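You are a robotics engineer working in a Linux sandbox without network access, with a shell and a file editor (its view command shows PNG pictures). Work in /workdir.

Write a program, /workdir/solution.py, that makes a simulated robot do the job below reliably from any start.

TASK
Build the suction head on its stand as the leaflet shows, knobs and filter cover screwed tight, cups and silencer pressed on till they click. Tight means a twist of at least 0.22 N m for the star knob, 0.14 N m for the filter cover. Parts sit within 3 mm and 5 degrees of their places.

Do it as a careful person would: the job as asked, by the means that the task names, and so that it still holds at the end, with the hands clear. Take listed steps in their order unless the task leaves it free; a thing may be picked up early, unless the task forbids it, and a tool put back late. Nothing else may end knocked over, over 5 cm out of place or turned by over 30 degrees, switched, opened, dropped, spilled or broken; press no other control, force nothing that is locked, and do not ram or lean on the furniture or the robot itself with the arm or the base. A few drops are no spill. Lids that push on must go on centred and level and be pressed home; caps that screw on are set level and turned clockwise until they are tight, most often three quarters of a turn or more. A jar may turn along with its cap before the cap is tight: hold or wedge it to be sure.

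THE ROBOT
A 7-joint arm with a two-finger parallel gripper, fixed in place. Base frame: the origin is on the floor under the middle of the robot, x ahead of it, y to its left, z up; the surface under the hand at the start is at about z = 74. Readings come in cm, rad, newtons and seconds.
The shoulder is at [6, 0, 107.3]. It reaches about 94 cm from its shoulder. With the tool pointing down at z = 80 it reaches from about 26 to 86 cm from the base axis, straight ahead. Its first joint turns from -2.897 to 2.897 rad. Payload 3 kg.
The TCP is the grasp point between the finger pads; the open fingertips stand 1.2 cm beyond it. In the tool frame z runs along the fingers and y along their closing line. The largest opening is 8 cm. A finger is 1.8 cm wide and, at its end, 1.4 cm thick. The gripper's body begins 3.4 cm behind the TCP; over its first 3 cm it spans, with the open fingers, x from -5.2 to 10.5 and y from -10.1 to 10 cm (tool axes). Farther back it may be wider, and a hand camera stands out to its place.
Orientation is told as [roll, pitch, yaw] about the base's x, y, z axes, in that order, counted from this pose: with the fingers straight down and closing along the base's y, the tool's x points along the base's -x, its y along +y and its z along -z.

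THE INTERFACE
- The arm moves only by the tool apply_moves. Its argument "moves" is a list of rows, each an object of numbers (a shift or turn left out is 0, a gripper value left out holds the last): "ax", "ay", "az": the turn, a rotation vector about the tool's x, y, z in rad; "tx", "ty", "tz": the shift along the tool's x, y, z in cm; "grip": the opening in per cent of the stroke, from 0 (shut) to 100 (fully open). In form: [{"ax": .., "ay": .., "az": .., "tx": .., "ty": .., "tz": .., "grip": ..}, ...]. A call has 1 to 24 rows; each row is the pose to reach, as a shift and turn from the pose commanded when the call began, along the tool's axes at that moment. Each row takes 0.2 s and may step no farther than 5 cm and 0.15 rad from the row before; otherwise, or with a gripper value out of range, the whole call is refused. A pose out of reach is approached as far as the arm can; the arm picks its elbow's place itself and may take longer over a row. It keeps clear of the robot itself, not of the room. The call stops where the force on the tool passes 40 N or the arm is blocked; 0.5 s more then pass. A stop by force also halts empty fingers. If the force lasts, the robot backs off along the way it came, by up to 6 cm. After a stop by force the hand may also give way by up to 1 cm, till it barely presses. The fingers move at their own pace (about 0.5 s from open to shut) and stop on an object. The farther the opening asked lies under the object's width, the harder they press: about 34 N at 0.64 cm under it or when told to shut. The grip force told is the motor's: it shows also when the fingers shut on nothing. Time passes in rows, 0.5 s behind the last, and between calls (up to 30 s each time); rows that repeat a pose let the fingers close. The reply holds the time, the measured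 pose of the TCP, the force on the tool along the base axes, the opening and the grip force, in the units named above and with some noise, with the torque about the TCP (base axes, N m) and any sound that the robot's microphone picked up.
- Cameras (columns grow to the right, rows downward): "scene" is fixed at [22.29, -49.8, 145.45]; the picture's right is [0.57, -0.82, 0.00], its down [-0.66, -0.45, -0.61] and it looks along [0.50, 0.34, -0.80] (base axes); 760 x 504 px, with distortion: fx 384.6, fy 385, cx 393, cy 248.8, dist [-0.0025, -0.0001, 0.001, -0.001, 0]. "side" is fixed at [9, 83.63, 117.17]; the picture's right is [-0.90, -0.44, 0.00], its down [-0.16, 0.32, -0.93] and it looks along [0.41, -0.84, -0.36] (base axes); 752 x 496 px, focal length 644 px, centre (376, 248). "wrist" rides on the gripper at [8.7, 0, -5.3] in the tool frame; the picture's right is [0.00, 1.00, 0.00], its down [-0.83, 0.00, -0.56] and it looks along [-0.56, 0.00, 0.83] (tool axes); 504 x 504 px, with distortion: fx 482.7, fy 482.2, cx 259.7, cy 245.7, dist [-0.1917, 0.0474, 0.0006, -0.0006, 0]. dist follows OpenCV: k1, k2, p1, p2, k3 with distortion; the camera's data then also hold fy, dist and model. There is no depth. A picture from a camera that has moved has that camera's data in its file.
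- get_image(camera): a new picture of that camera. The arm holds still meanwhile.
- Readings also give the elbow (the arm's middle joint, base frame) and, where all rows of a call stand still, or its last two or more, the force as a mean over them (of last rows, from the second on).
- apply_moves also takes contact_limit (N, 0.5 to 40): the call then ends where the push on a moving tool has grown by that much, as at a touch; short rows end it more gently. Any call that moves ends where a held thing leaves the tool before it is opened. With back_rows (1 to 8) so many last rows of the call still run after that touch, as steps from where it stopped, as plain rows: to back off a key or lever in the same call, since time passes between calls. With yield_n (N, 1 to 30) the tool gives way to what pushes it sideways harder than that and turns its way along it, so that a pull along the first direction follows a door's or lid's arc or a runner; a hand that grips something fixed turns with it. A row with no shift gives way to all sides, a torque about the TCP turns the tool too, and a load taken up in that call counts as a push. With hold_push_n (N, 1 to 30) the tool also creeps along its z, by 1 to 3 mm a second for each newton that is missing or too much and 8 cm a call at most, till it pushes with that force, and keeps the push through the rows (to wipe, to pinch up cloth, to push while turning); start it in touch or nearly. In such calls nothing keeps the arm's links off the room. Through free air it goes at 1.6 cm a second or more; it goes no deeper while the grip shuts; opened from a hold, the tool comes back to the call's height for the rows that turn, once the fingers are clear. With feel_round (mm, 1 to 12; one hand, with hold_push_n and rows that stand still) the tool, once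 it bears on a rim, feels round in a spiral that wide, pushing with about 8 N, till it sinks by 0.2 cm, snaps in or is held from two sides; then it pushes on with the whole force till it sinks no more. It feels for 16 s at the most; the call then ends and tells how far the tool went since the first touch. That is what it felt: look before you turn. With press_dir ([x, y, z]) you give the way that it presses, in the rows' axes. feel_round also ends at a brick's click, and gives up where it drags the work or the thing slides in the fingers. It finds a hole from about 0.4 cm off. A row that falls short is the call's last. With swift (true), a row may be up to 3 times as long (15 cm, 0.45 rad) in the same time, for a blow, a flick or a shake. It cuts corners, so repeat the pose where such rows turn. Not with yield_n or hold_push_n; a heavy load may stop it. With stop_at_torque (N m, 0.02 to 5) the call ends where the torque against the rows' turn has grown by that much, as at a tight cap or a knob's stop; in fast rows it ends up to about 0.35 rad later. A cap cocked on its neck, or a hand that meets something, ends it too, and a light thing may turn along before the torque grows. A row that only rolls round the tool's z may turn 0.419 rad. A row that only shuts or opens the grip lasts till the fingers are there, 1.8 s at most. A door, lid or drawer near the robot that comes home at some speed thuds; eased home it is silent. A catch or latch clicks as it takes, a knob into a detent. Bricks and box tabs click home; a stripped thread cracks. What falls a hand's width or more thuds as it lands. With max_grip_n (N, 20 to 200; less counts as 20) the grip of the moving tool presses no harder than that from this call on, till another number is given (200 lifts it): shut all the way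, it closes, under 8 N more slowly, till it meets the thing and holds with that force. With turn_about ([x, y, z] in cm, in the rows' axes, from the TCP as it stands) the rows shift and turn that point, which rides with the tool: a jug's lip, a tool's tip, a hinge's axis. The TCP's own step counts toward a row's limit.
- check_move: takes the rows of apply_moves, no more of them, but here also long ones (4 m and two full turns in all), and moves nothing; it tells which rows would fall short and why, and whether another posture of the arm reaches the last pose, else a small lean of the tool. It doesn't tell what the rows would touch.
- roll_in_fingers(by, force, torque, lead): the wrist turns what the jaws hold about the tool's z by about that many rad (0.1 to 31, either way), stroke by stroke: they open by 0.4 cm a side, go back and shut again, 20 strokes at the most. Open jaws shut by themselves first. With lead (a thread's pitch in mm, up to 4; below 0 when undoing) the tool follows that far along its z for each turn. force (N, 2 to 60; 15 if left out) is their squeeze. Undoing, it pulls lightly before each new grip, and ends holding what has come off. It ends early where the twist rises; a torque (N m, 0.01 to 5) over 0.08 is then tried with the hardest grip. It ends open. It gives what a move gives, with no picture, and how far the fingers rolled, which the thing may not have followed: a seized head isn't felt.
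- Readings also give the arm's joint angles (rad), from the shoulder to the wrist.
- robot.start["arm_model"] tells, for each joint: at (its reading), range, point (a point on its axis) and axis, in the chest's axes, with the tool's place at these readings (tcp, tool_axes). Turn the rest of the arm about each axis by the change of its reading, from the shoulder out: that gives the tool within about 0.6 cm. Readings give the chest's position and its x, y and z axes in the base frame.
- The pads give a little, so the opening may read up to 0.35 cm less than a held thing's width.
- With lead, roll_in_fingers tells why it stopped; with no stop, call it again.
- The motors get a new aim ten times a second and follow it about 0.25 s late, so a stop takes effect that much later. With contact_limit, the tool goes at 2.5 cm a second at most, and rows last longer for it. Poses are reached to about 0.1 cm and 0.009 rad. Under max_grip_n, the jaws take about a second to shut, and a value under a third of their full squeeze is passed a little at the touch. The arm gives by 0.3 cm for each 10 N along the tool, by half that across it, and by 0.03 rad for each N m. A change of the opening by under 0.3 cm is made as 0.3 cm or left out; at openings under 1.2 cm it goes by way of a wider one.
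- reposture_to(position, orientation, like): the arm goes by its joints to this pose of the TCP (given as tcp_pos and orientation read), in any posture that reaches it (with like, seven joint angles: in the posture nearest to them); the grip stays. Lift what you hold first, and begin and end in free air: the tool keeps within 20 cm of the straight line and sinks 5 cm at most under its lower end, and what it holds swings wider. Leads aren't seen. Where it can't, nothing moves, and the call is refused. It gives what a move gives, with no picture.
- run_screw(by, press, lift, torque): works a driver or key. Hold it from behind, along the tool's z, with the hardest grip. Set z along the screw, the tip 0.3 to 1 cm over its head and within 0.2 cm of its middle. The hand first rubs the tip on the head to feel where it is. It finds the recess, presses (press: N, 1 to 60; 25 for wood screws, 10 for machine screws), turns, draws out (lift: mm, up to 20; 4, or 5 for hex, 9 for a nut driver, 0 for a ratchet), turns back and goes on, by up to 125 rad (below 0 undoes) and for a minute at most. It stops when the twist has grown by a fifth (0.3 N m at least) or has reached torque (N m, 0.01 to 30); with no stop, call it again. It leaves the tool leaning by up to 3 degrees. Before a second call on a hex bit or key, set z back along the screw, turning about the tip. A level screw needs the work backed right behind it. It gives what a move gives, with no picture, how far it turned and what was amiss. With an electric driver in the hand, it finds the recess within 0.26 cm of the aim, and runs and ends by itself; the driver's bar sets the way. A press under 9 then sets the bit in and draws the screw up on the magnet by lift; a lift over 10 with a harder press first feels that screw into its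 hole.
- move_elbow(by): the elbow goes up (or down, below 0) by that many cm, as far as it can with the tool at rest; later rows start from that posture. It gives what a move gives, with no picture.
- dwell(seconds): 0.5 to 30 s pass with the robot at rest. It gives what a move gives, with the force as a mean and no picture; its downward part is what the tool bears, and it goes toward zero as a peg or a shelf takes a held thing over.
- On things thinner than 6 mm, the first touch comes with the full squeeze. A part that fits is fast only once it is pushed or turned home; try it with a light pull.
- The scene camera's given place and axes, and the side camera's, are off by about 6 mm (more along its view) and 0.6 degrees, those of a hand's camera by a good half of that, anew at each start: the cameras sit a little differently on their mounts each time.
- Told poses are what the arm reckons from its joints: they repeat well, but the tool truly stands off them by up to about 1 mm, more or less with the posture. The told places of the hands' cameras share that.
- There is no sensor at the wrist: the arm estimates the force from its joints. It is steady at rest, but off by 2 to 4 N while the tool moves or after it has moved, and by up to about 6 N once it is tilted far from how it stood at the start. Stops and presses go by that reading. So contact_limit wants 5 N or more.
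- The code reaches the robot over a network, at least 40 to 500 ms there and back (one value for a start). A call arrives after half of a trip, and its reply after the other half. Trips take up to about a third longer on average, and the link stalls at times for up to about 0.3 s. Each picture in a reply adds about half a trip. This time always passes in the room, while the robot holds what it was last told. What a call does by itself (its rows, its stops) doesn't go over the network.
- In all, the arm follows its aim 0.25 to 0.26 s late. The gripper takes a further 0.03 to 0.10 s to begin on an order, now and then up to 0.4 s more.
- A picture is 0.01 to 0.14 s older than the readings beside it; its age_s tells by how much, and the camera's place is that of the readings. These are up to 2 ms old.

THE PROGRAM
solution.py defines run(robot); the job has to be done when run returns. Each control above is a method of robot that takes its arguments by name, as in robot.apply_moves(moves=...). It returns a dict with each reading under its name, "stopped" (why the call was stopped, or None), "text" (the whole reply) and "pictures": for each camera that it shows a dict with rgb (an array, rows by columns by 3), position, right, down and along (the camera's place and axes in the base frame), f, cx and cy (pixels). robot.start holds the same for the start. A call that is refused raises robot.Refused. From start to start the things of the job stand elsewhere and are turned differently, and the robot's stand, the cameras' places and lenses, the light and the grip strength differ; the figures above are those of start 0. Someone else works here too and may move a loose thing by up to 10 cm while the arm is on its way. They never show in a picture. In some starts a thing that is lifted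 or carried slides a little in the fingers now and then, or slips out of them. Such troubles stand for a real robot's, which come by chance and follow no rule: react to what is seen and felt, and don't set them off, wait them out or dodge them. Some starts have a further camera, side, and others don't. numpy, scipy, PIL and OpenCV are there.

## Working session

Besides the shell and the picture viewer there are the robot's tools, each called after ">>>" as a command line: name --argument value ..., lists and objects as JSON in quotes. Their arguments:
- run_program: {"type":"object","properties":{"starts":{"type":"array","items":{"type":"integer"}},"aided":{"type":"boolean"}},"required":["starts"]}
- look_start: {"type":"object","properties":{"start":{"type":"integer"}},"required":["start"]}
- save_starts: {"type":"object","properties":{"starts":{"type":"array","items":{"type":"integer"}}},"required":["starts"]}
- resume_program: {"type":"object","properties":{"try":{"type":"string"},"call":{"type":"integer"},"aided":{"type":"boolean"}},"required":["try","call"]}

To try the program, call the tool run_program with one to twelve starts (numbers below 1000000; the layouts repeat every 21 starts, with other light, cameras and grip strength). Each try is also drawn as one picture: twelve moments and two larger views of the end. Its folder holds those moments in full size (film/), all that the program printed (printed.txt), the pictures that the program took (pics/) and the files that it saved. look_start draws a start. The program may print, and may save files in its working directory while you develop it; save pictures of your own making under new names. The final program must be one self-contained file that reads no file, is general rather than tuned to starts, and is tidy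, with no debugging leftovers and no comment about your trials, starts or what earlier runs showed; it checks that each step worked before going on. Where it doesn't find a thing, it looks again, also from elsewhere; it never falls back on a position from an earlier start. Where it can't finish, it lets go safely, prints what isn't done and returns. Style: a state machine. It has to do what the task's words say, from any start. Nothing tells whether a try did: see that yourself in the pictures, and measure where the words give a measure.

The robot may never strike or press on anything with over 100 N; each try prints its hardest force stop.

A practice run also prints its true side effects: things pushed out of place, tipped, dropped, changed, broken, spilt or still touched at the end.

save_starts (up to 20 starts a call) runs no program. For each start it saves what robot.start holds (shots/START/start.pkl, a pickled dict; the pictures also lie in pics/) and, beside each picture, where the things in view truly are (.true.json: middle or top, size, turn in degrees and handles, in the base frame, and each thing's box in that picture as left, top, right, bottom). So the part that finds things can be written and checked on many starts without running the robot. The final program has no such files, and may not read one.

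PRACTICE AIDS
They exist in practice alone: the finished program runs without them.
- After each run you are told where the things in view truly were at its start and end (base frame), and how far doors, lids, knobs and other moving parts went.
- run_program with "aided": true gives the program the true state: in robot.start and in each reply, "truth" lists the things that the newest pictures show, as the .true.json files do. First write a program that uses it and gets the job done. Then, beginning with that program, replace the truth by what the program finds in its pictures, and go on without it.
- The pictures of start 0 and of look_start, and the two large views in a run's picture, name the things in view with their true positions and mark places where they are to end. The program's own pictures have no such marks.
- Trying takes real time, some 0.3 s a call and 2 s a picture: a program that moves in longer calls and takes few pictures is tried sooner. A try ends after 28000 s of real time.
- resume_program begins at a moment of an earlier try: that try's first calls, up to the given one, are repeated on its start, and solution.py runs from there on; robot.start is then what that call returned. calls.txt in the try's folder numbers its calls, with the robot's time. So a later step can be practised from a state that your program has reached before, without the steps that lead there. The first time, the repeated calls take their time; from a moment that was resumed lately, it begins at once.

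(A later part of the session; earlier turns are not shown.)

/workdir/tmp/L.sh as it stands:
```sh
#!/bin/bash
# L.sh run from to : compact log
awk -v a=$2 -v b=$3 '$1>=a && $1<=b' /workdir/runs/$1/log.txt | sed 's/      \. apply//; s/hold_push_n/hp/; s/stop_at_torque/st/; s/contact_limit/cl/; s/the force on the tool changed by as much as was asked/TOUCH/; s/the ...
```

View /workdir/runs/021_start6/film.png

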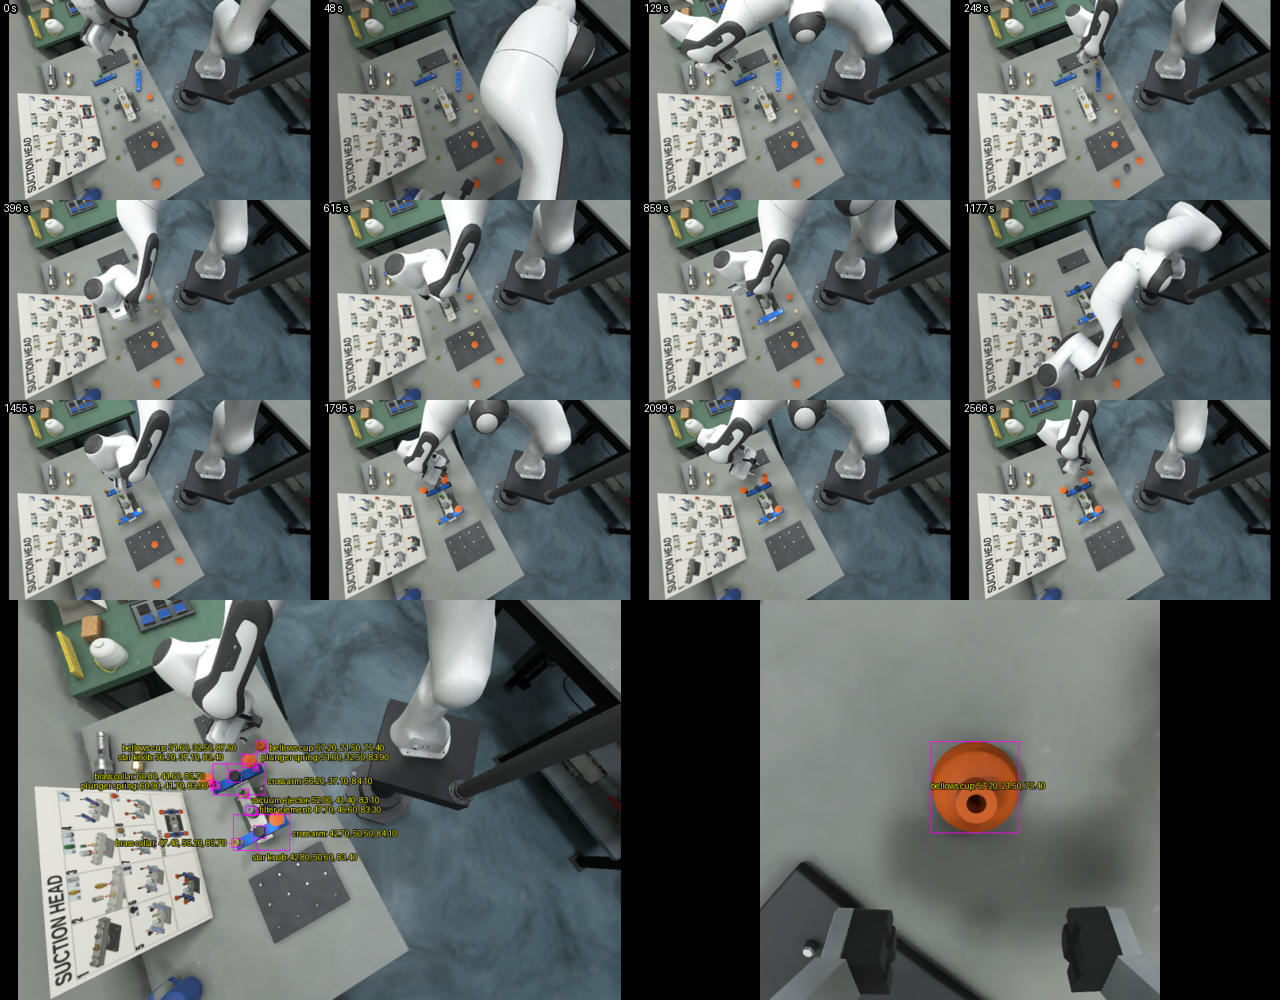

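```bash
cd /workdir && tmp/L.sh 021_start2 209 224; echo; tmp/L.sh 021_start2 672 681; echo;  tmp/L.sh 021_start18 104 114 q; echo; tmp/L.sh 021_start18 638 640; grep -E ">> spring|study" runs/021_start18/log.txt | sed 's/  */ /g' | cut -c1-200 | head -14; echo; tmp/L.sh 021_start14 52 57; tmp/L.sh 021_start14 1374 1382 q
```

```text
 209 2 [44.19 42.04 84.89] F [-1. -0. -1.] Mz -0.19 w 3.63 g 40 
 210 2 [44.19 42.04 84.89] F [-1. 0. -1.] Mz -0.11 w 3.63 g 40 
 211 2 [44.19 42.04 84.89] F [-1. -1. -1.] Mz -0.18 w 3.63 g 39 
 212 2 [44.19 42.04 84.89] F [-0. -1. 1.] Mz -0.08 w 3.63 g 39 
 213 2 [44.19 42.04 84.89] F [-1. 0. 0.] Mz 0.03 w 3.63 g 39 
 214 2 [44.19 42.04 84.88] F [-2. 0. 1.] Mz 0.01 w 3.63 g 39 
 215 2 [44.2 42.04 84.88] F [-1. -1. -0.] Mz -0.13 w 3.63 g 39 
 216 2 [44.2 42.04 84.88] F [-0. -1. -0.] Mz -0.08 w 3.63 g 40 
 217 2 [44.2 42.04 84.88] F [ 0. -1. -0.] Mz -0.07 w 3.63 g 40 
 218 1 [44.16 42. 84.88] F [-1. -1. -1.] Mz -0.11 w 4.33 g 0 row 1: the force on the tool passed its limit at 40 N (the readings are from after the stop)
 219 6 [44.22 41.96 84.91] F [ 0. -1. 0.] Mz -0.11 w 4.33 g 0 
 220 1 {'cl': 8.0} [44.22 42. 84.87] F [-1. -1. -1.] Mz -0.14 w 4.33 g 0 
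 221 1 [44.18 42.03 84.87] F [-1. 1. 2.] Mz -0.18 w 3.59 g 40 
 222 24 {'hp': 4.0, 'st': 0.24000000000000002} [44.18 42.05 84.86] F [ 1. 1. -1.] Mz 0.10 w 3.59 g 40 row 6: TORQUE
 223 2 [44.18 42.05 84.86] F [ 0. 0. -2.] Mz 0.00 w 3.59 g 40 
 224 2 [44.18 42.06 84.86] F [-1. 0. -0.] Mz -0.16 w 3.59 g 40 

 672 seen_at spring 1.57 0.74
 672 CHOOSE cpu 144 mem 551
 672 >> spring [ 6.96 53.96 75.33] t0 to seat yaw/lean [1.28 0. ] open 2.9 slant 0.00 skew 0.00 at [-17.89 37.32 1.3 ]
 672 APPROACH 
 673 18 [ 6.96 53.97 83.56] F [-1. 1. -2.] Mz -0.09 w 2.86 g 0 
 674 relocated 0.70 spring [ 6.94 53.96 75.33] t0 moved [-0.02 -0. 0. ] true-est [-0.04 0.14 -0.03] tilt 0
 674 REACH_IN 
 675 1 [ 6.98 53.97 83.55] F [-1. 1. -2.] Mz -0.09 w 2.86 g 0 
 676 9 {'cl': 7.0} [ 6.97 54.03 79.57] F [-1. 0. 0.] Mz 0.00 w 2.86 g 0 
 677 14 {'cl': 7.0} [ 6.95 53.95 77.51] F [-0. -0. -2.] Mz -0.18 w 2.86 g 0 
 678 11 {'cl': 7.0} [ 6.93 53.9 76.03] F [ 0. 0. -1.] Mz -0.13 w 2.86 g 0 
 678 GRASP 
 679 1 [ 6.92 53.91 76.03] F [ 0. 1. -2.] Mz -0.13 w 0.00 g 31 
 680 1 [ 6.93 53.91 76.03] F [ 0. 0. -1.] Mz -0.13 w 2.90 g 0 
 680 !!! grasp Setback('the fingers did not get the spring right') 
 680 RECOVER 
 681 6 [ 7.03 53.99 83.56] F [-1. -0. -2.] Mz -0.18 w 2.90 g 0 
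 681 SURVEY 

 104 relocated 0.75 star knob [58.46 7.99 75.25] t0 moved [ 0.06 -0.03 -0. ] true-est [ 0.04 0.01 -0.05] tilt 0
 104 CHOOSE cpu 107 mem 542
 104 >> spring [56.74 34.5 74.75] t90 to DRAG [-4.87 6.35 0. ] yaw/lean [1.05 0.75] open 0.0 slant 0.38 skew -0.92 at [3.57 8.3 0.73]
 104 APPROACH 
 105 24 [58.31 37.02 84.14] F [ 0. 0. -1.] Mz -0.19 w 0.00 g 24 q [ 0.7 1.1 -0.1 0.9 -0.2 1.8 -0.3] 
 106 relocated 0.48 spring [56.72 34.38 74.75] t90 moved [-0.02 -0.12 -0. ] true-est [-0.02 0.22 -0.05] tilt 90
 106 REACH_IN 
 107 1 [58.28 36.9 84.14] F [-0. 0. -1.] Mz -0.14 w 0.00 g 24 q [ 0.7 1.1 -0.1 0.9 -0.2 1.8 -0.3] 
 108 8 {'cl': 7.0} [57.51 35.61 80.43] F [ 0. -1. -1.] Mz -0.11 w 0.00 g 24 q [ 0.7 1.1 -0.1 1. -0.2 1.7 -0.3] 
 109 14 {'cl': 7.0} [57.16 35.08 78.5 ] F [-0. 0. -1.] Mz 0.03 w 0.00 g 24 q [ 0.7 1.1 -0.1 1.1 -0.2 1.7 -0.3] 
 110 11 {'cl': 7.0} [56.8 34.5 77.1] F [-1. -1. 0.] Mz -0.10 w 0.00 g 25 q [ 0.7 1.1 -0.1 1.1 -0.2 1.6 -0.3] 
 110 DRAG 
 111 8 {'hp': 5.0} [56.87 34.56 76.9 ] F [-2. -1. 5.] Mz -0.06 w 0.00 g 24 q [ 0.7 1.1 -0.1 1.1 -0.2 1.6 -0.3] 
 112 23 {'hp': 5.0} [52.19 40.75 75.5 ] F [ 2. -4. 7.] Mz 0.02 w 0.00 g 24 q [ 0.8 1.2 -0. 1. -0.2 1.7 -0.2] 
 113 1 [51.89 40.87 75.68] F [-2. -0. 1.] Mz -0.12 w 0.00 g 23 q [ 0.8 1.2 -0. 1. -0.2 1.7 -0.2] 
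 113 !!! drag Setback('the spring has stuck') 
 113 RECOVER 
 114 5 [53.33 43.25 82.7 ] F [ 0. -0. -1.] Mz -0.17 w 0.00 g 24 q [ 0.8 1.2 -0. 0.8 -0.2 1.9 -0.2] 
 114 SURVEY 

 638 seen_at spring 1.57 0.61
 638 CHOOSE cpu 178 mem 619
 638 >> spring [20.42 47.19 75.32] t0 to seat yaw/lean [2.02 0. ] open 2.9 slant 0.00 skew 0.00 at [-13.14 42.95 1.3 ]
 638 APPROACH 
 639 19 [20.4 47.18 83.63] F [ 0. -2. 2.] Mz -0.10 w 2.94 g 0 
 640 relocated 0.00 spring [20.43 47.19 75.32] t0 moved [ 0. -0. 0.] true-est [-4.83 3.91 -0.02] tilt 0
 640 !!! approach Setback('the spring is not where it was') 
 640 RECOVER 
 640 SURVEY 
 57 103.2 study 23 views 33s trays 2 doubts 4 20 of 20 silencer [90.2 14.64 75.41] t64; spring [56.74 34.5 74.75] t90
 73 164.7 study 31 views 23s trays 2 doubts 2 20 of 20 silencer [90.23 14.64 75.37] t62; spring [56.74 34.5 74.75] t90
 104 268.2 >> spring [56.74 34.5 74.75] t90 to DRAG [-4.87 6.35 0. ] yaw/lean [1.05 0.75] open 0.0 slant 0.38 skew -0.92 at [3.57 8.3 0.73]
 160 369.2 study 23 views 15s trays 2 doubts 5 20 of 20 silencer [90.22 14.67 75.41] t61; spring [55.33 36.42 74.75] t90
 181 430.4 study 33 views 14s trays 2 doubts 3 20 of 20 silencer [90.26 14.67 75.34] t61; spring [55.41 36.37 74.75] t90
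 181 430.4 >> spring [55.41 36.37 74.75] t90 to table 90 yaw/lean [2.21 0.75] open 2.9 slant 0.00 skew 0.00 at [ 3.95 10.57 0.73]
 588 1295.7 >> spring [59.42 47.75 75.32] t0 to seat yaw/lean [0.83 0. ] open 2.9 slant 0.00 skew -0.00 at [14.83 15.77 1.3 ]
 609 1339.0 >> spring [24.66 45.76 76.32] t0 to seat yaw/lean [2.07 0. ] open 2.9 slant 0.00 skew 0.00 at [-11.15 38.95 2.3 ]
 638 1401.5 >> spring [20.42 47.19 75.32] t0 to seat yaw/lean [2.02 0. ] open 2.9 slant 0.00 skew 0.00 at [-13.14 42.95 1.3 ]
 687 1477.2 study 23 views 5s trays 2 doubts 4 9 of 10 
 704 1520.8 study 31 views 4s trays 2 doubts 2 10 of 10 spring [16.81 53.55 74.75] t90
 704 1520.8 >> spring [14.95 51.55 75.32] t0 to seat yaw/lean [0.87 0. ] open 2.9 slant 0.00 skew -0.00 at [-13.92 49.91 1.3 ]
 724 1567.6 >> spring [16.81 53.55 74.75] t90 to table 0 yaw/lean [ 2.54 -0.42] open 2.9 slant 0.00 skew -0.00 at [-11.19 50.01 0.73]
 739 1599.9 >> spring [16.8 52.55 75.33] t0 to seat yaw/lean [1.42 0. ] open 2.9 slant 0.00 skew 0.00 at [-11.91 49.3 1.3 ]

 52 15 [45.86 26.62 87.24] F [ 0. 2. -2.] Mz 0.18 w 0.00 g 19 
 53 17 {'cl': 6.0} [45.91 26.61 84.73] F [1. 1. 0.] Mz 0.04 w 0.00 g 19 
 54 11 {'cl': 6.0} [45.76 26.59 83.16] F [ 0. 4. -0.] Mz 0.20 w 0.00 g 19 
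 55 14 {'cl': 6.0} [45.79 26.58 82.19] F [ 1. 4. -1.] Mz 0.10 w 0.00 g 0 row 10: the force on the tool passed its limit at 40 N (the readings are from after the stop)
 56 4 [45.83 26.52 87.12] F [-1. 2. -0.] Mz 0.00 w 0.00 g 0 
 56 calibrate 10 [45.85 20.97 73.99] mount [ 0.1 -0.3 0. ] [ -3.47 -0.7 -10.81]
 56 STUDY 
 56 study 23 views 33s trays 2 doubts 6 20 of 20 collar [45.9 61.01 75.18] t48; collar [35.72 61.07 75.12] t48; ejector [36.52 18.16 75.09] t90; silencer [58.65 1.61 74.89] t90; spring [29.36 43.67 74.72] t90
 57 20 [57.52 2.76 88.18] F [-1. 1. -2.] Mz 0.04 w 8.00 g 0 
1374 2673.5 [39.27 11.6 92.63] F [1. 3. 1.] Mz 0.16 w 2.67 g 22 q [ 0.1 -0.3 0.2 2.8 0.3 0.7 -2.3] 
1374 2673.5 [39.3 11.51 86.44] vs stand [-6.55 -9.46 12.45]
1374 2673.5 
1375 2676.2 {'cl': 6.0} [39.29 11.6 91.12] F [2. 4. 0.] Mz 0.22 w 2.67 g 21 q [ 0.1 -0.3 0.2 2.8 0.3 0.7 -2.3] 
1376 2677.8 {'cl': 6.0} [39.28 11.5 90.47] F [1. 3. 1.] Mz 0.05 w 2.67 g 22 q [ 0.1 -0.2 0.2 2.8 0.3 0.7 -2.3] 
1377 2679.2 {'cl': 6.0} [39.24 11.53 89.89] F [2. 2. 0.] Mz 0.13 w 2.67 g 22 q [ 0.1 -0.2 0.2 2.8 0.3 0.6 -2.3] 
1378 2680.6 {'cl': 6.0} [39.24 11.53 89.65] F [ 2. 1. -0.] Mz 0.24 w 3.55 g 25 q [ 0.1 -0.2 0.2 2.8 0.3 0.6 -2.3] row 5: TOUCH
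1379 2684.0 {'hp': 8.0, 'feel_round': 4.0} [39.34 11.51 88.88] F [3. 1. 0.] Mz 0.25 w 3.80 g 24 q [ 0.1 -0.2 0.2 2.8 0.3 0.6 -2.3] row 3: it sank and bears again, or is held from two sides
1379 2684.0 feel since the first touch: [0.03, 0.02, -0.68] | chest position: [0.01, 0.0, 107.31] | chest axes: [[1.0, 0.0, 0.0], [0.0, 1.0, 0.0], [0.0, 0.0, 1.0]] | stops so far: 1, the hardest at 40 N | stopped in row 
1379 2684.0 [ 0.05 -0.01 -0.06]
1379 2684.0 
1380 2685.0 [39.33 11.51 88.85] F [ 2. 1. -1.] Mz 0.19 w 4.80 g 0 q [ 0.1 -0.2 0.2 2.8 0.3 0.6 -2.3] 
1381 2686.1 [39.23 11.53 92.56] F [-1. 0. -0.] Mz 0.06 w 4.80 g 0 q [ 0.1 -0.3 0.2 2.8 0.3 0.7 -2.3] 
1382 2686.1 cup 5.45 0.78
1382 2686.1 cpu 291 mem 661
1382 2686.1 
1382 2686.1 press Setback("the hand can't get at the cup") 
1382 2686.1 
1382 2686.1 
```

```bash
cd /workdir; ls; wc -l src/*.py; cat build.py; cat tmp/ed.py
```

```text
build.py
data
dev
pics
runs
shots
solution.py
src
start0
tmp
   289 src/a_base.py
    63 src/b_kin.py
   205 src/c_models.py
   252 src/d_vision.py
   383 src/d_vision2.py
    90 src/e_arm.py
   482 src/f_plan.py
   505 src/g_job.py
  2269 total
import glob,sys
src='\n\n'.join(open(f).read().rstrip('\n')+'\n' for f in sorted(glob.glob('/workdir/src/*.py')))
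h=open('/workdir/dev/harness.py').read()
open('/workdir/tmp/S.py','w').write(src)
open('/workdir/tmp/H.py','w').write(src+h)
if len(sys.argv)>1:
    open('/workdir/solution.py','w').write(src if sys.argv[1]=='final' else src+'\n\n'+h.replace('#CFG#','_CFG.update(%s)'%(sys.argv[2] if len(sys.argv)>2 else '')))
def sub(f,a,b):
    f='/workdir/src/'+f+'.py'; s=open(f).read(); assert s.count(a)==1,(f,a,s.count(a)); open(f,'w').write(s.replace(a,b))
def cut(f,a,b,new):
    f='/workdir/src/'+f+'.py'; s=open(f).read(); assert s.count(a)==1,(f,a,s.count(a)); i=s.index(a); j=s.index(b,i+1) if b else len(s); open(f,'w').write(s[:i]+new+s[j:])
```

```bash
cd /workdir; cat src/f_plan.py
```

```text
# ---------------------------------------------------------------- keeping clear

STANDOFF = 7.5
HOVER = 3.0
PICK_LEANS = (0.0, 0.15, -0.15, 0.3, -0.3, -0.42, -0.48, -0.53, 0.45, 0.6, 0.75, 0.85, 0.92)
MOST_FITTING_LEAN = 0.35
MOST_SKEW = 0.8                 # rad off square at which closing pads still swing a slender part into line
SLENDER = (SPRING, EJECTOR, FILTER, SILENCER)


@functools.lru_cache(200)
def hand_rims(opening):
    """Points along the hand's edges, in the tool frame."""
    return np.vstack([points for box in fingers(opening).solids for points in (box.corners, box.lines[0])]
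                     + [points for box in HAND_BODY.solids for points in (box.corners, box.lines[0][::3])])


class Room:
    """What is in the hand's way: the table, the boards on it, and a cloud of points on everything else."""

    FAR = 3.0

    def __init__(self, level, boards=(), cloud=np.zeros((0, 3))):
        self.level, self.boards, self.cloud = level, boards, cloud

    def near(self, point, radius=32.0):
        near = np.hypot(self.cloud[:, 0] - point[0], self.cloud[:, 1] - point[1]) < radius
        return Room(self.level, [board for board in self.boards if board.off_board(point) < radius], self.cloud[near])

    def headroom(self, points):
        """How far the lowest of points lies above the table or a board."""
        heights = points[:, 2] - self.level
        low = heights < heights.min() + BOARD_TOP
        for board in self.boards:
            over = board.off_board(points[low]) < 0.2
            if over.any():
                heights = np.append(heights, points[low][over, 2].min() - self.level - BOARD_TOP)
        return heights.min()

    def gap_to(self, part):
        return part.shape.nearest(part.pose.inv(self.cloud), self.FAR)

    def clearance(self, pose, opening, load=None):
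        """The least gap in cm between the room and the hand, with its load (a part in the tool frame)."""
        opening = round(opening, 1)
        least = min(self.FAR, self.headroom(pose(hand_rims(opening))) + 0.3)
        local = pose.inv(self.cloud)
        for shape in (fingers(opening), HAND_BODY):
            least = min(least, shape.nearest(local, least))
        if load:
            lowest = self.headroom((pose @ load.pose)(load.shape.corners))
            least = min(least, 0.4 + min(lowest, load.shape.nearest(load.pose.inv(local), least)))
        return least

    def arm_clearance(self, points, axes):
        """The same for the wrist and forearm, from the joints' points and axes."""
        elbow, wrist, last = points[3], points[5], points[6]
        balls = [wrist, last, wrist + 7.0 * axes[5], wrist - 7.0 * axes[5], *np.linspace(elbow, wrist, 5)[:-1]]
        high = self.cloud[self.cloud[:, 2] > min(ball[2] for ball in balls) - 10.0]
        return min(np.linalg.norm(high - ball, axis=1).min(initial=ball[2] - self.level) for ball in balls) - 6.5


def centred(held):
    """A part in the tool frame after the pads have closed on it."""
    contact = pinch(held)
    pose = held.pose.turned_about(contact, turn_onto(held.pose.axis, held.pose.axis * [1, 0, 1]))
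    return held.at(pose.shifted([0.0, -contact[1], 0.0]))


@dataclass
class Grip:
    """A way to take a part; the hand comes and goes at slant to its own axis."""

    part: Part
    tool: Pose
    opening: float
    slant: float = 0.0

    def held(self):
        return centred(self.part.placed(self.tool.inv))

    @property
    def out(self):
        return self.tool.R @ [np.sin(self.slant), 0.0, -np.cos(self.slant)]

    @property
    def standoff(self):
        return self.tool.shifted(STANDOFF * self.out)

    @property
    def way(self):
        poses = [self.tool.shifted(distance * self.out + 0.15 * UP) for distance in (2.0, 4.5, STANDOFF)]
        closing = [(self.tool, opening, None) for opening in (self.opening, self.part.kind.width)]
        return closing + [(pose, self.opening, self.held) for pose in poses]

    def depths(self):
        """For each mm of the part's band, how far it lies inside the rim of the pads; the deepest first."""
        held, kind = self.held, self.part.kind
        x, _, z = (pinch(held) + np.outer(np.arange(*kind.band, 0.1) + 0.05 - kind.hold, held.pose.axis)).T
        return np.sort(np.min([0.75 - np.abs(x), z + 0.7, FINGERTIP - 0.1 - z], axis=0))[::-1]

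    @property
    def bite(self):
        """Above 0 if the pads bear on enough of the part."""
        return self.depths[4]

    @property
    def play(self):
        """How far the open hand stays from the part itself."""
        own = self.tool.inv(np.vstack([self.part.skin() - distance * self.out for distance in (0.0, 1.0, 2.0)]))
        return min(HAND_BODY.distance(own).min(), fingers(self.opening).distance(own).min())


def lean_on(held):
    """The tool's lean when the held part is upright."""
    return np.arctan2(held.pose.axis[0], -held.pose.axis[2])


def loose_opening(kind):
    return kind.width + 0.8


def styled_grip(part, post, room, side, yaw, roll, lean, along, across, margin, slant):
    """A grip with the hand clear of the table: (cost, grip).

    side and yaw count from the part's axis and roll is about it; along and across shift the TCP; margin is the fingers' play."""
    kind, axis = part.kind, part.pose.axis
    yaw += side + bearing(axis)
    R = turn(roll * (heading(yaw) if part.standing else axis)) @ tool_axes(yaw, lean)
    skew, foot, opening = abs(axis @ R[:, 1]), part.pose([post, 0.0, 0.0]), round(kind.width + 2 * margin, 1)
    tool = Pose(R, foot + (kind.hold + along) * axis + across * np.cross(R[:, 1], axis))
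    tool = tool.shifted(UP * max(0.0, 0.15 - room.headroom(tool(hand_rims(opening)))))
    nearest = foot + axis * (axis @ (tool.p - foot))
    grip = Grip(part, tool.shifted(R[:, 1] * (R[:, 1] @ (nearest - tool.p))), opening, slant)
    return 0.8 * abs(along) + abs(across + slant) + 2.0 * (max(0.0, 1.0 - 0.1 * (grip.depths > 0).sum()) + abs(0.7 - margin) + abs(R[2, 1]) + skew), grip


def handles(part):
    """The part with each end that may count as its top, and each place at which it can be taken."""
    ends = [end for end in (part, part.flipped()) if end.pose.axis[2] > -0.99] if part.kind.two_way else [part]
    return list(itertools.product(ends, part.kind.posts))


def plain_grips(part, room):
    """The usual ways to close the pads on a part: (cost, grip)."""
    if part.standing:
        turns, alongs = [(side, 0.0) for side in np.arange(24) * np.pi / 12], (0.0, 0.3)
    else:
        turns, alongs = itertools.product((0.0, np.pi), (0.0, 0.25, -0.25)), (0.0, 0.3, 0.6, -0.5)
    return [styled_grip(end, post, room, side, 0.0, roll, lean, along, 0.0, margin, 0.0) for (side, roll), (end, post), lean, along, margin
            in itertools.product(turns, handles(part), PICK_LEANS, alongs, (0.7, 0.4))]


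@dataclass
class Drag(Grip):
    """A way to set the shut fingertips on top of a part and to drag it along the table by pull."""

    pull: np.ndarray = None

    @property
    def way(self):
        load = self.part.placed(self.tool.inv)
        along = [(self.tool.shifted(share * self.pull), 0.0, load if share else None) for share in np.linspace(0.0, 1.0, 6)]
        return along + [(pose.shifted(distance * self.out), 0.0, None)
                        for distance in (2.0, 4.5, STANDOFF) for pose, _, _ in along[::-5]]


def touches(part, room):
    """Tool poses at which the shut fingertips' lowest edge lies across the top of a low part: (cost, pose, lean)."""
    skin, along, found = part.skin(), heading(bearing(part.pose.axis)), []
    ridge = skin[skin[:, 2] > skin[:, 2].max() - 0.08]
    spare = max(0.5 * np.ptp(ridge @ along) - 0.4, 0.0)
    for yaw, lean, shift in itertools.product(np.arange(48) * np.pi / 24, PICK_LEANS, (0.0, spare, -spare)):
        R, spot = tool_axes(yaw, lean), ridge.mean(0) + shift * (heading(yaw) if part.standing else along)
        tool = Pose(R, spot + 0.1 * UP - R @ [-0.9 * np.sign(lean), 0.0, FINGERTIP])
        if (part.standing or abs(heading(yaw) @ along) > 0.35) and room.clearance(tool, 0.0) > 0.3:
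            found.append((abs(lean) + abs(shift), tool, lean))
    return found if np.ptp(skin[:, 2]) < 2.3 else []


def settled(part, tilt, level):
    """A part after it has come to rest at that tilt."""
    axis = np.cos(np.radians(tilt)) * UP + np.sin(np.radians(tilt)) * heading(bearing(part.pose.axis))
    return resting(part.kind, turn_onto(part.pose.axis, axis) @ part.pose.R, part.middle, level)


def rest(held, tilt):
    """The best lean of the tool for setting the held part down at that tilt: (cost, lean), or None."""
    return resting_lean(held.kind, round(lean_on(held), 2), *held.pose.p[[0, 2]].round(2), tilt)


@functools.lru_cache(4000)
def resting_lean(kind, upright, x, z, tilt):
    held = Part(kind, Pose(tool_axes(0.0, upright).T, [x, 0.0, z]))
    sole = kind.shape.corners[kind.shape.corners[:, 2] < 0.01, 1].max()
    steady = 0.4 * np.arctan2(sole, kind.shape.middle[2]) if tilt == 0 else 0.4
    for slack, side, way in itertools.product(np.arange(0.0, steady, 0.03), (1, -1), (1, -1)):
        lean = upright + way * np.radians(tilt) + side * slack
        if abs(lean) < 1.2 and setting_down(held, tool_axes(0.0, lean), np.zeros(3))(hand_rims(FULL_OPENING))[:, 2].min() > 0.1:
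            return 1.5 * slack / steady, lean
    return None


def setting_down(held, R, spot):
    """The tool pose with axes R at which the held part touches the table at spot."""
    return resting(held.kind, R @ held.pose.R, spot, spot[2]).pose @ held.pose.inv


class Planner:
    """Finds tool poses and ways that the arm reaches and that keep clear of a room."""

    def __init__(self, arm):
        self.arm = arm
        self.kinematics = Kinematics(arm.robot.start)
        self.random = np.random.default_rng(0)
        self.whim = 0.0         # how much chance may add to an option's cost, so that a failure is not repeated

    def postures(self, poses, seed=None):
        """Joint angles for the poses, and how much room each leaves to the joints' ends (below 0: hardly in reach).

        A pose that is only reached with the forearm twisted round counts as just below 0."""
        R, p = np.array([pose.R for pose in poses]), np.array([pose.p for pose in poses])
        q, ease = self.eased(R, p, self.kinematics.easy_posture(R, p) if seed is None else np.array(seed))
        for twist in (2.2, -2.2) if seed is None else ():
            hard = np.flatnonzero((ease < -0.03) & (np.linalg.norm(p[:, :2], axis=1) < 65.0))
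            if len(hard):
                other, spare = self.eased(R[hard], p[hard], self.kinematics.easy_posture(R[hard], p[hard], twist))
                q[hard[spare > 0.1]], ease[hard[spare > 0.1]] = other[spare > 0.1], -0.02
        return q, ease

    def eased(self, R, p, seed):
        q, reached = self.kinematics.solve(R, p, seed)
        ease = np.minimum(q - self.kinematics.low, self.kinematics.high - q)
        ease[:, 3] -= np.where(q[:, 3] < 1.5, 0.35, 0.05)
        hand = np.stack([p + R @ point for point in ([0, 0, 0], [11, 0, -6], [0, 10, -7], [0, -10, -7])], 1)
        off_trunk = np.linalg.norm((hand - self.kinematics.shoulder)[..., :2], axis=2).min(1) > 16.0
        return q, np.where(reached & off_trunk, ease.min(1) - 0.15, -1.0)

    def arm_clearance(self, room, q):
        _, _, points, axes = self.kinematics.forward(q[None])
        return room.arm_clearance(points[0], axes[0])

    def awkwardness(self, tool):
        """How far the camera is turned from facing away from the robot, in rad."""
        return abs(wrap(bearing(tool.R[:, 1]) - np.pi / 2 - bearing(tool.p - self.kinematics.shoulder)))

    def workable(self, room, options, slack=0.0):
        """Of options (cost, way, answer), the answers whose way is clear and in reach, the good ones first.

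        A way is a list of (tool pose, opening, load) that begins at the tightest place; slack cuts the margins."""
        options = sorted(((cost + self.whim * self.random.random(), way, answer) for cost, way, answer in options), key=first)
        for start in range(0, len(options), 60):
            batch, passed = options[start:start + 60], []
            q, ease = self.postures([way[i][0] for _, way, _ in batch for i in (0, -1)])
            for (cost, way, answer), joints, spare in zip(batch, q[::2], ease.reshape(-1, 2).min(1)):
                least = Room.FAR if spare > -0.4 * slack else 0.0
                for step in way:
                    least = min(least, room.clearance(*step)) if least > 0.3 - slack else least
                if least > 0.3 - slack:
                    passed.append((cost + 1.5 * max(0.0, 1.2 - least) + 2.0 * max(0.0, 0.3 - spare), joints, answer))
            yield from (answer for _, joints, answer in sorted(passed, key=first) if self.arm_clearance(room, joints) > 0.5)

    def fittest(self, room, maker, styles, known):
        """The best of these grip styles and the known ones, with the least flaws first: (flaws, style, grip)."""
        tried = [maker(*style) for style in styles]
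        ease = self.postures([pose for _, grip in tried for pose in (grip.tool, grip.standoff)])[1].reshape(-1, 2).min(1)
        worst, scored = known[-1][0] if known else np.inf, []
        for style, (cost, grip), spare in zip(styles, tried, ease):
            lacks = np.maximum([0.3 - 7.0 * spare, 0.5 - 10.0 * grip.bite, 2.0 - 10.0 * grip.out[2]], 0.0)
            flaws = 0.05 * cost + lacks @ lacks
            for step in grip.way:
                flaws += max(0.0, 1.0 - 2.3 * room.clearance(*step)) ** 2 if flaws < worst else 0.0
            flaws += max(0.0, 2.0 - 7.0 * grip.play) ** 2 if flaws < worst else 0.0
            scored.append((flaws, style, grip))
        return sorted(known + scored, key=first)[:40]

    def cramped_grips(self, part, room):
        """Grips on a part that is hard to get at, bred by differential evolution from each side: (cost, grip)."""
        yaw = np.pi / 4 if part.standing else MOST_SKEW * (part.kind in SLENDER)
        roll = 0.2 * (part.kind is not ARM) if part.standing else 0.35
        low, high = np.array([[-yaw, -roll, -0.75, -2.4, -0.9, 0.25, -1.2], [yaw, roll, 1.05, 1.0, 0.9, 1.5, 1.2]])
        near, broods = room.near(part.middle, 15.0), []
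        for (end, post), side in itertools.product(handles(part)[:len(part.kind.posts)], range(0, 4, 2 - part.standing)):
            maker = functools.partial(styled_grip, end, post, near, side * np.pi / 2)
            broods.append((self.fittest(room, maker, self.random.uniform(low, high, (400, 7)), []), maker))
        for keep in [8] * 12 + [2] * 12 + [1] * 50:
            broods = sorted(broods, key=lambda brood: brood[0][0][0])[:keep]
            for best, maker in broods:
                a, b, c = self.random.choice([style for _, style, _ in best], (3, 80))
                styles = np.clip(self.random.normal(a + self.random.uniform(0.4, 1.2, (80, 1)) * (b - c), 0.004 * (high - low)), low, high)
                best[:] = self.fittest(room, maker, styles, best)
        return [(10.0 * flaws, grip) for flaws, _, grip in broods[0][0]]

    def picks(self, room, part, price=lambda held: 0.0, cramped=False):
        """The workable grips on a part; price(held) adds to their cost, or rules them out with None."""
        options, room, slack = [], room.near(part.middle, 40.0), 0.25 * cramped
        for cost, grip in self.cramped_grips(part, room) if cramped else plain_grips(part, room.near(part.middle, 15.0)):
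            extra = price(grip.held) if grip.bite > -0.3 * slack else None
            if extra is not None:
                options.append((cost + extra + 0.15 * self.awkwardness(grip.tool), grip.way, grip))
        return (grip for grip in self.workable(room, options, slack) if grip.play > 0.15)

    def fitting(self, room, held, target, rise):
        """A tool pose that holds a part at target and can come down to it from rise, or None."""
        options = []
        for yaw in np.arange(0, 2 * np.pi, np.pi if held.kind is ARM else np.pi / 12):
            tool = target @ Pose(turn_z(yaw)) @ held.pose.inv
            way = [(tool.shifted(height * UP), loose_opening(held.kind), None) for height in (0.0, rise)]
            options.append((0.3 * self.awkwardness(tool), way, tool))
        return next(self.workable(room, options), None)

    def parkings(self, room, held, tilt, spots):
        """The tool poses that set a part down at that tilt on one of spots."""
        options, found = [], rest(held, tilt)
        for (rank, spot), yaw in itertools.product(enumerate(spots if found else ()), np.arange(12) * np.pi / 6):
            tool, opening = setting_down(held, tool_axes(yaw, found[1]), spot), loose_opening(held.kind)
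            way = [(tool, opening, None), (tool.shifted(2.0 * UP), opening, held), (tool.back(STANDOFF), opening, None)]
            part = held.placed(tool)
            askew = angle_between(part.pose.axis, spot * [1, 1, 0]) if tilt % 180 else 0.0
            if room.gap_to(part) > 1.5:
                options.append((0.3 * rank + 0.6 * self.awkwardness(tool) + askew, way, tool))
        return self.workable(room, options)

    def viewpoint(self, room, target, distance, yaw, lean, lowest=0.0):
        """A tool pose near that yaw and lean from which the camera looks at target, or None."""
        turns = sorted(itertools.product(np.arange(-12, 12) * np.pi / 12, np.arange(-0.3, 0.91, 0.15)),
                       key=lambda way: 0.4 * abs(way[0]) + abs(way[1] - lean))
        poses = []
        for swing, tip in turns:
            R = tool_axes(yaw + swing, tip)
            p = target - R @ (LENS + distance * SIGHT_LINE)
            poses.append(Pose(R, p - R @ SIGHT_LINE * min(0.0, p[2] - lowest) / (R @ SIGHT_LINE)[2]))
        for some in (poses[:20], poses[20:]):
            for pose, q, ease in zip(some, *self.postures(some)):
                if ease > 0.1 and min(room.clearance(pose, FULL_OPENING), self.arm_clearance(room, q)) > 2.0:
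                    return pose
        return None

    def raised(self, pose, height):
        """A pose lifted to that height, and moved outward if the wrist would pass too near the shoulder."""
        rise, out = max(0.0, height - pose.p[2]), (pose.back(21.0).p - self.kinematics.shoulder) * [1, 1, 0]
        return pose.shifted(rise * UP + unit(out) * np.clip(30.0 - np.linalg.norm(out), 0.0, 0.4 * rise))

    def route(self, room, goal, opening, load=None):
        """Poses that lead to goal: up, across by the joints, and down, as low as is clear; or None."""
        start, q_goal = self.arm.aim, self.postures([goal])[0]
        for margin, height in itertools.product((2.5, 1.0, 0.2), room.level + np.array([0, 10, 15, 20, 25, 32, 40])):
            up, over = self.raised(start, height), self.raised(goal, height)
            (q_up,), (ease_up,) = self.postures([up], [self.arm.joints])
            (q_over,), (ease_over,) = self.postures([over], q_goal)
            if up.p[2] > start.p[2] and ease_up < -0.5 or ease_over < -0.5:
                continue
            q = q_up + np.outer(np.linspace(0, 1, 120), q_over - q_up)
            R, p, _, _ = self.kinematics.forward(q)
            across, q_across = [up], []
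            for i in range(1, len(q) - 1):
                if len(between(across[-1], Pose(R[i + 1], p[i + 1]))) > 1:
                    across.append(Pose(R[i], p[i]))
                    q_across.append(q[i])
            way = []
            for pose in [up, *across, over, goal]:
                way += between(way[-1] if way else start, pose)
            needs = [min(margin, 0.4 * min(gap(pose, start), gap(pose, goal)) - 0.3) for pose in way]
            if (all(need < 0 or room.clearance(pose, opening, load) > need for pose, need in zip(way, needs))
                    and all(self.arm_clearance(room, q) > 0.5 for q in q_across)):
                return way
        return None


@dataclass
class Move:
    """A part to be dragged, or taken with a grip and brought to a seat or set down at a tilt, with the tool at down."""

    part: Part
    grip: Grip
    seat: Seat = None
    tilt: float = 0.0
    down: Pose = None


def price_of_fitting(held):
    """What it costs to fit a part that is held like this, or None if that won't do."""
    lean, bar = lean_on(held), abs(bearing(held.pose.p))
    if abs(lean) <= MOST_FITTING_LEAN and (held.kind is not ARM or bar < 1.05):
        return 3.0 * abs(lean) + bar * (held.kind is ARM)
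    return None


def price_of_resting(tilt, held):
    """The same for setting it down at that tilt."""
    found = rest(held, tilt)
    return found and found[0] + 0.5 * abs(lean_on(held)) * (tilt == 0)


class Strategy:
    """Chooses the next move."""

    def __init__(self, planner, bench):
        self.planner, self.bench = planner, bench

    def room_without(self, part):
        return self.bench.room([other for other in self.bench.loose if other is not part])

    def to_seat(self, part, seat):
        """The move that brings a part straight to its seat, or None."""
        room, target = self.room_without(part), self.bench.seated(seat, seat.rest).pose
        for grip in itertools.islice(self.planner.picks(room, part, price_of_fitting), 20):
            if self.planner.fitting(room, grip.held, target, seat.entry - seat.rest + HOVER):
                return Move(part, grip, seat)
        return None

    def parking(self, room, held, tilt, spots):
        """A tool pose that sets a part down so that it can be set upright from there, or None."""
        upright = functools.partial(price_of_resting, 0)
        for tool in itertools.islice(self.planner.parkings(room, held, tilt, spots), 20):
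            if tilt in (0, 180) or any(self.planner.picks(room, settled(held.placed(tool), tilt, room.level), upright)):
                return tool
        return None

    def to_table(self, part, cramped=False, shun=None):
        """The move that sets a part down in the open, as near to upright as can be, or None."""
        room, spots = self.room_without(part), self.bench.parking_spots(part, shun)
        tilts = [tilt for tilt in part.kind.tilts if tilt < np.degrees(part.tilt) + 35]
        for tilt in tilts[-1:] if cramped else tilts:
            for grip in itertools.islice(self.planner.picks(room, part, functools.partial(price_of_resting, tilt), cramped), 3):
                down = self.parking(room, grip.held, tilt, spots)
                if down:
                    return Move(part, grip, tilt=tilt, down=down)
        return None

    def drags(self, room, part):
        """The workable ways to drag a part toward the open; one that lies on its side only goes lengthwise."""
        space, cells = self.bench.space(part), self.bench.plan.cells
        angles = np.arange(12) * np.pi / 6 if part.standing else np.add.outer((0.0, np.pi), (0.0, 0.5, -0.5)).ravel()
        pulls = [length * heading(bearing(part.pose.axis) + angle) for angle in angles for length in (5.0, 8.0)]
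        gains = space[cells(part.middle + pulls)] - space[cells(part.middle)]
        options = []
        for (cost, tool, lean), (gain, pull) in itertools.product(touches(part, room.near(part.middle, 15.0)), zip(gains, pulls)):
            drag = Drag(part, tool, 0.0, 0.5 * lean, pull)
            if gain > 0.5:
                options.append((cost - 0.5 * gain + 0.15 * self.planner.awkwardness(tool), drag.way, drag))
        return self.planner.workable(room.near(part.middle, 40.0), options, 0.1)

    def dragging(self, part):
        return next((Move(part, drag) for drag in self.drags(self.room_without(part), part)), None)

    def making_room(self, part, grips):
        """The move that takes a neighbour out of the way of one of these grips on a part, or None."""
        others = {other: Room(0.0, (), other.skin()) for other in self.bench.loose if other is not part}
        crowds = [[other for other, room in others.items() if min(room.clearance(*step) for step in grip.way) < 0.35]
                  for grip in itertools.islice(grips, 30)]
        for other in dict.fromkeys(itertools.chain(*sorted(crowds, key=len))):
            move = self.to_table(other, False, part.middle) or self.to_table(other, True, part.middle)
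            if move:
                return move
        return None

    def freeing(self, parts):
        """The surest move that helps to bring one of the parts into the open, or None."""
        bare = self.bench.room([])
        plans = (self.to_table,
                 lambda part: self.making_room(part, self.planner.picks(bare, part)),
                 self.dragging,
                 lambda part: self.making_room(part, self.drags(bare, part)),
                 lambda part: self.to_table(part, True),
                 lambda part: self.making_room(part, self.planner.picks(bare, part, cramped=True)))
        return next(filter(None, (plan(part) for plan in plans for part in parts)), None)

    def rescue(self):
        """The move that fetches a part which the finished head would shut in, or None."""
        room = self.bench.room(self.bench.finished_head())
        return self.freeing([part for part in self.bench.loose if part.kind is not ARM
                             and self.bench.stand.off_board(part.middle) < 20.0
                             and not any(self.planner.picks(room, part))])

    def toward(self, seat):
        """The next move toward filling a seat, or None."""
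        parts = sorted((part for part in self.bench.loose if part.kind is seat.kind),
                       key=lambda part: self.bench.stand.off_board(part.middle))
        return next(filter(None, (self.to_seat(part, seat) for part in parts)), None) or self.freeing(parts)
```

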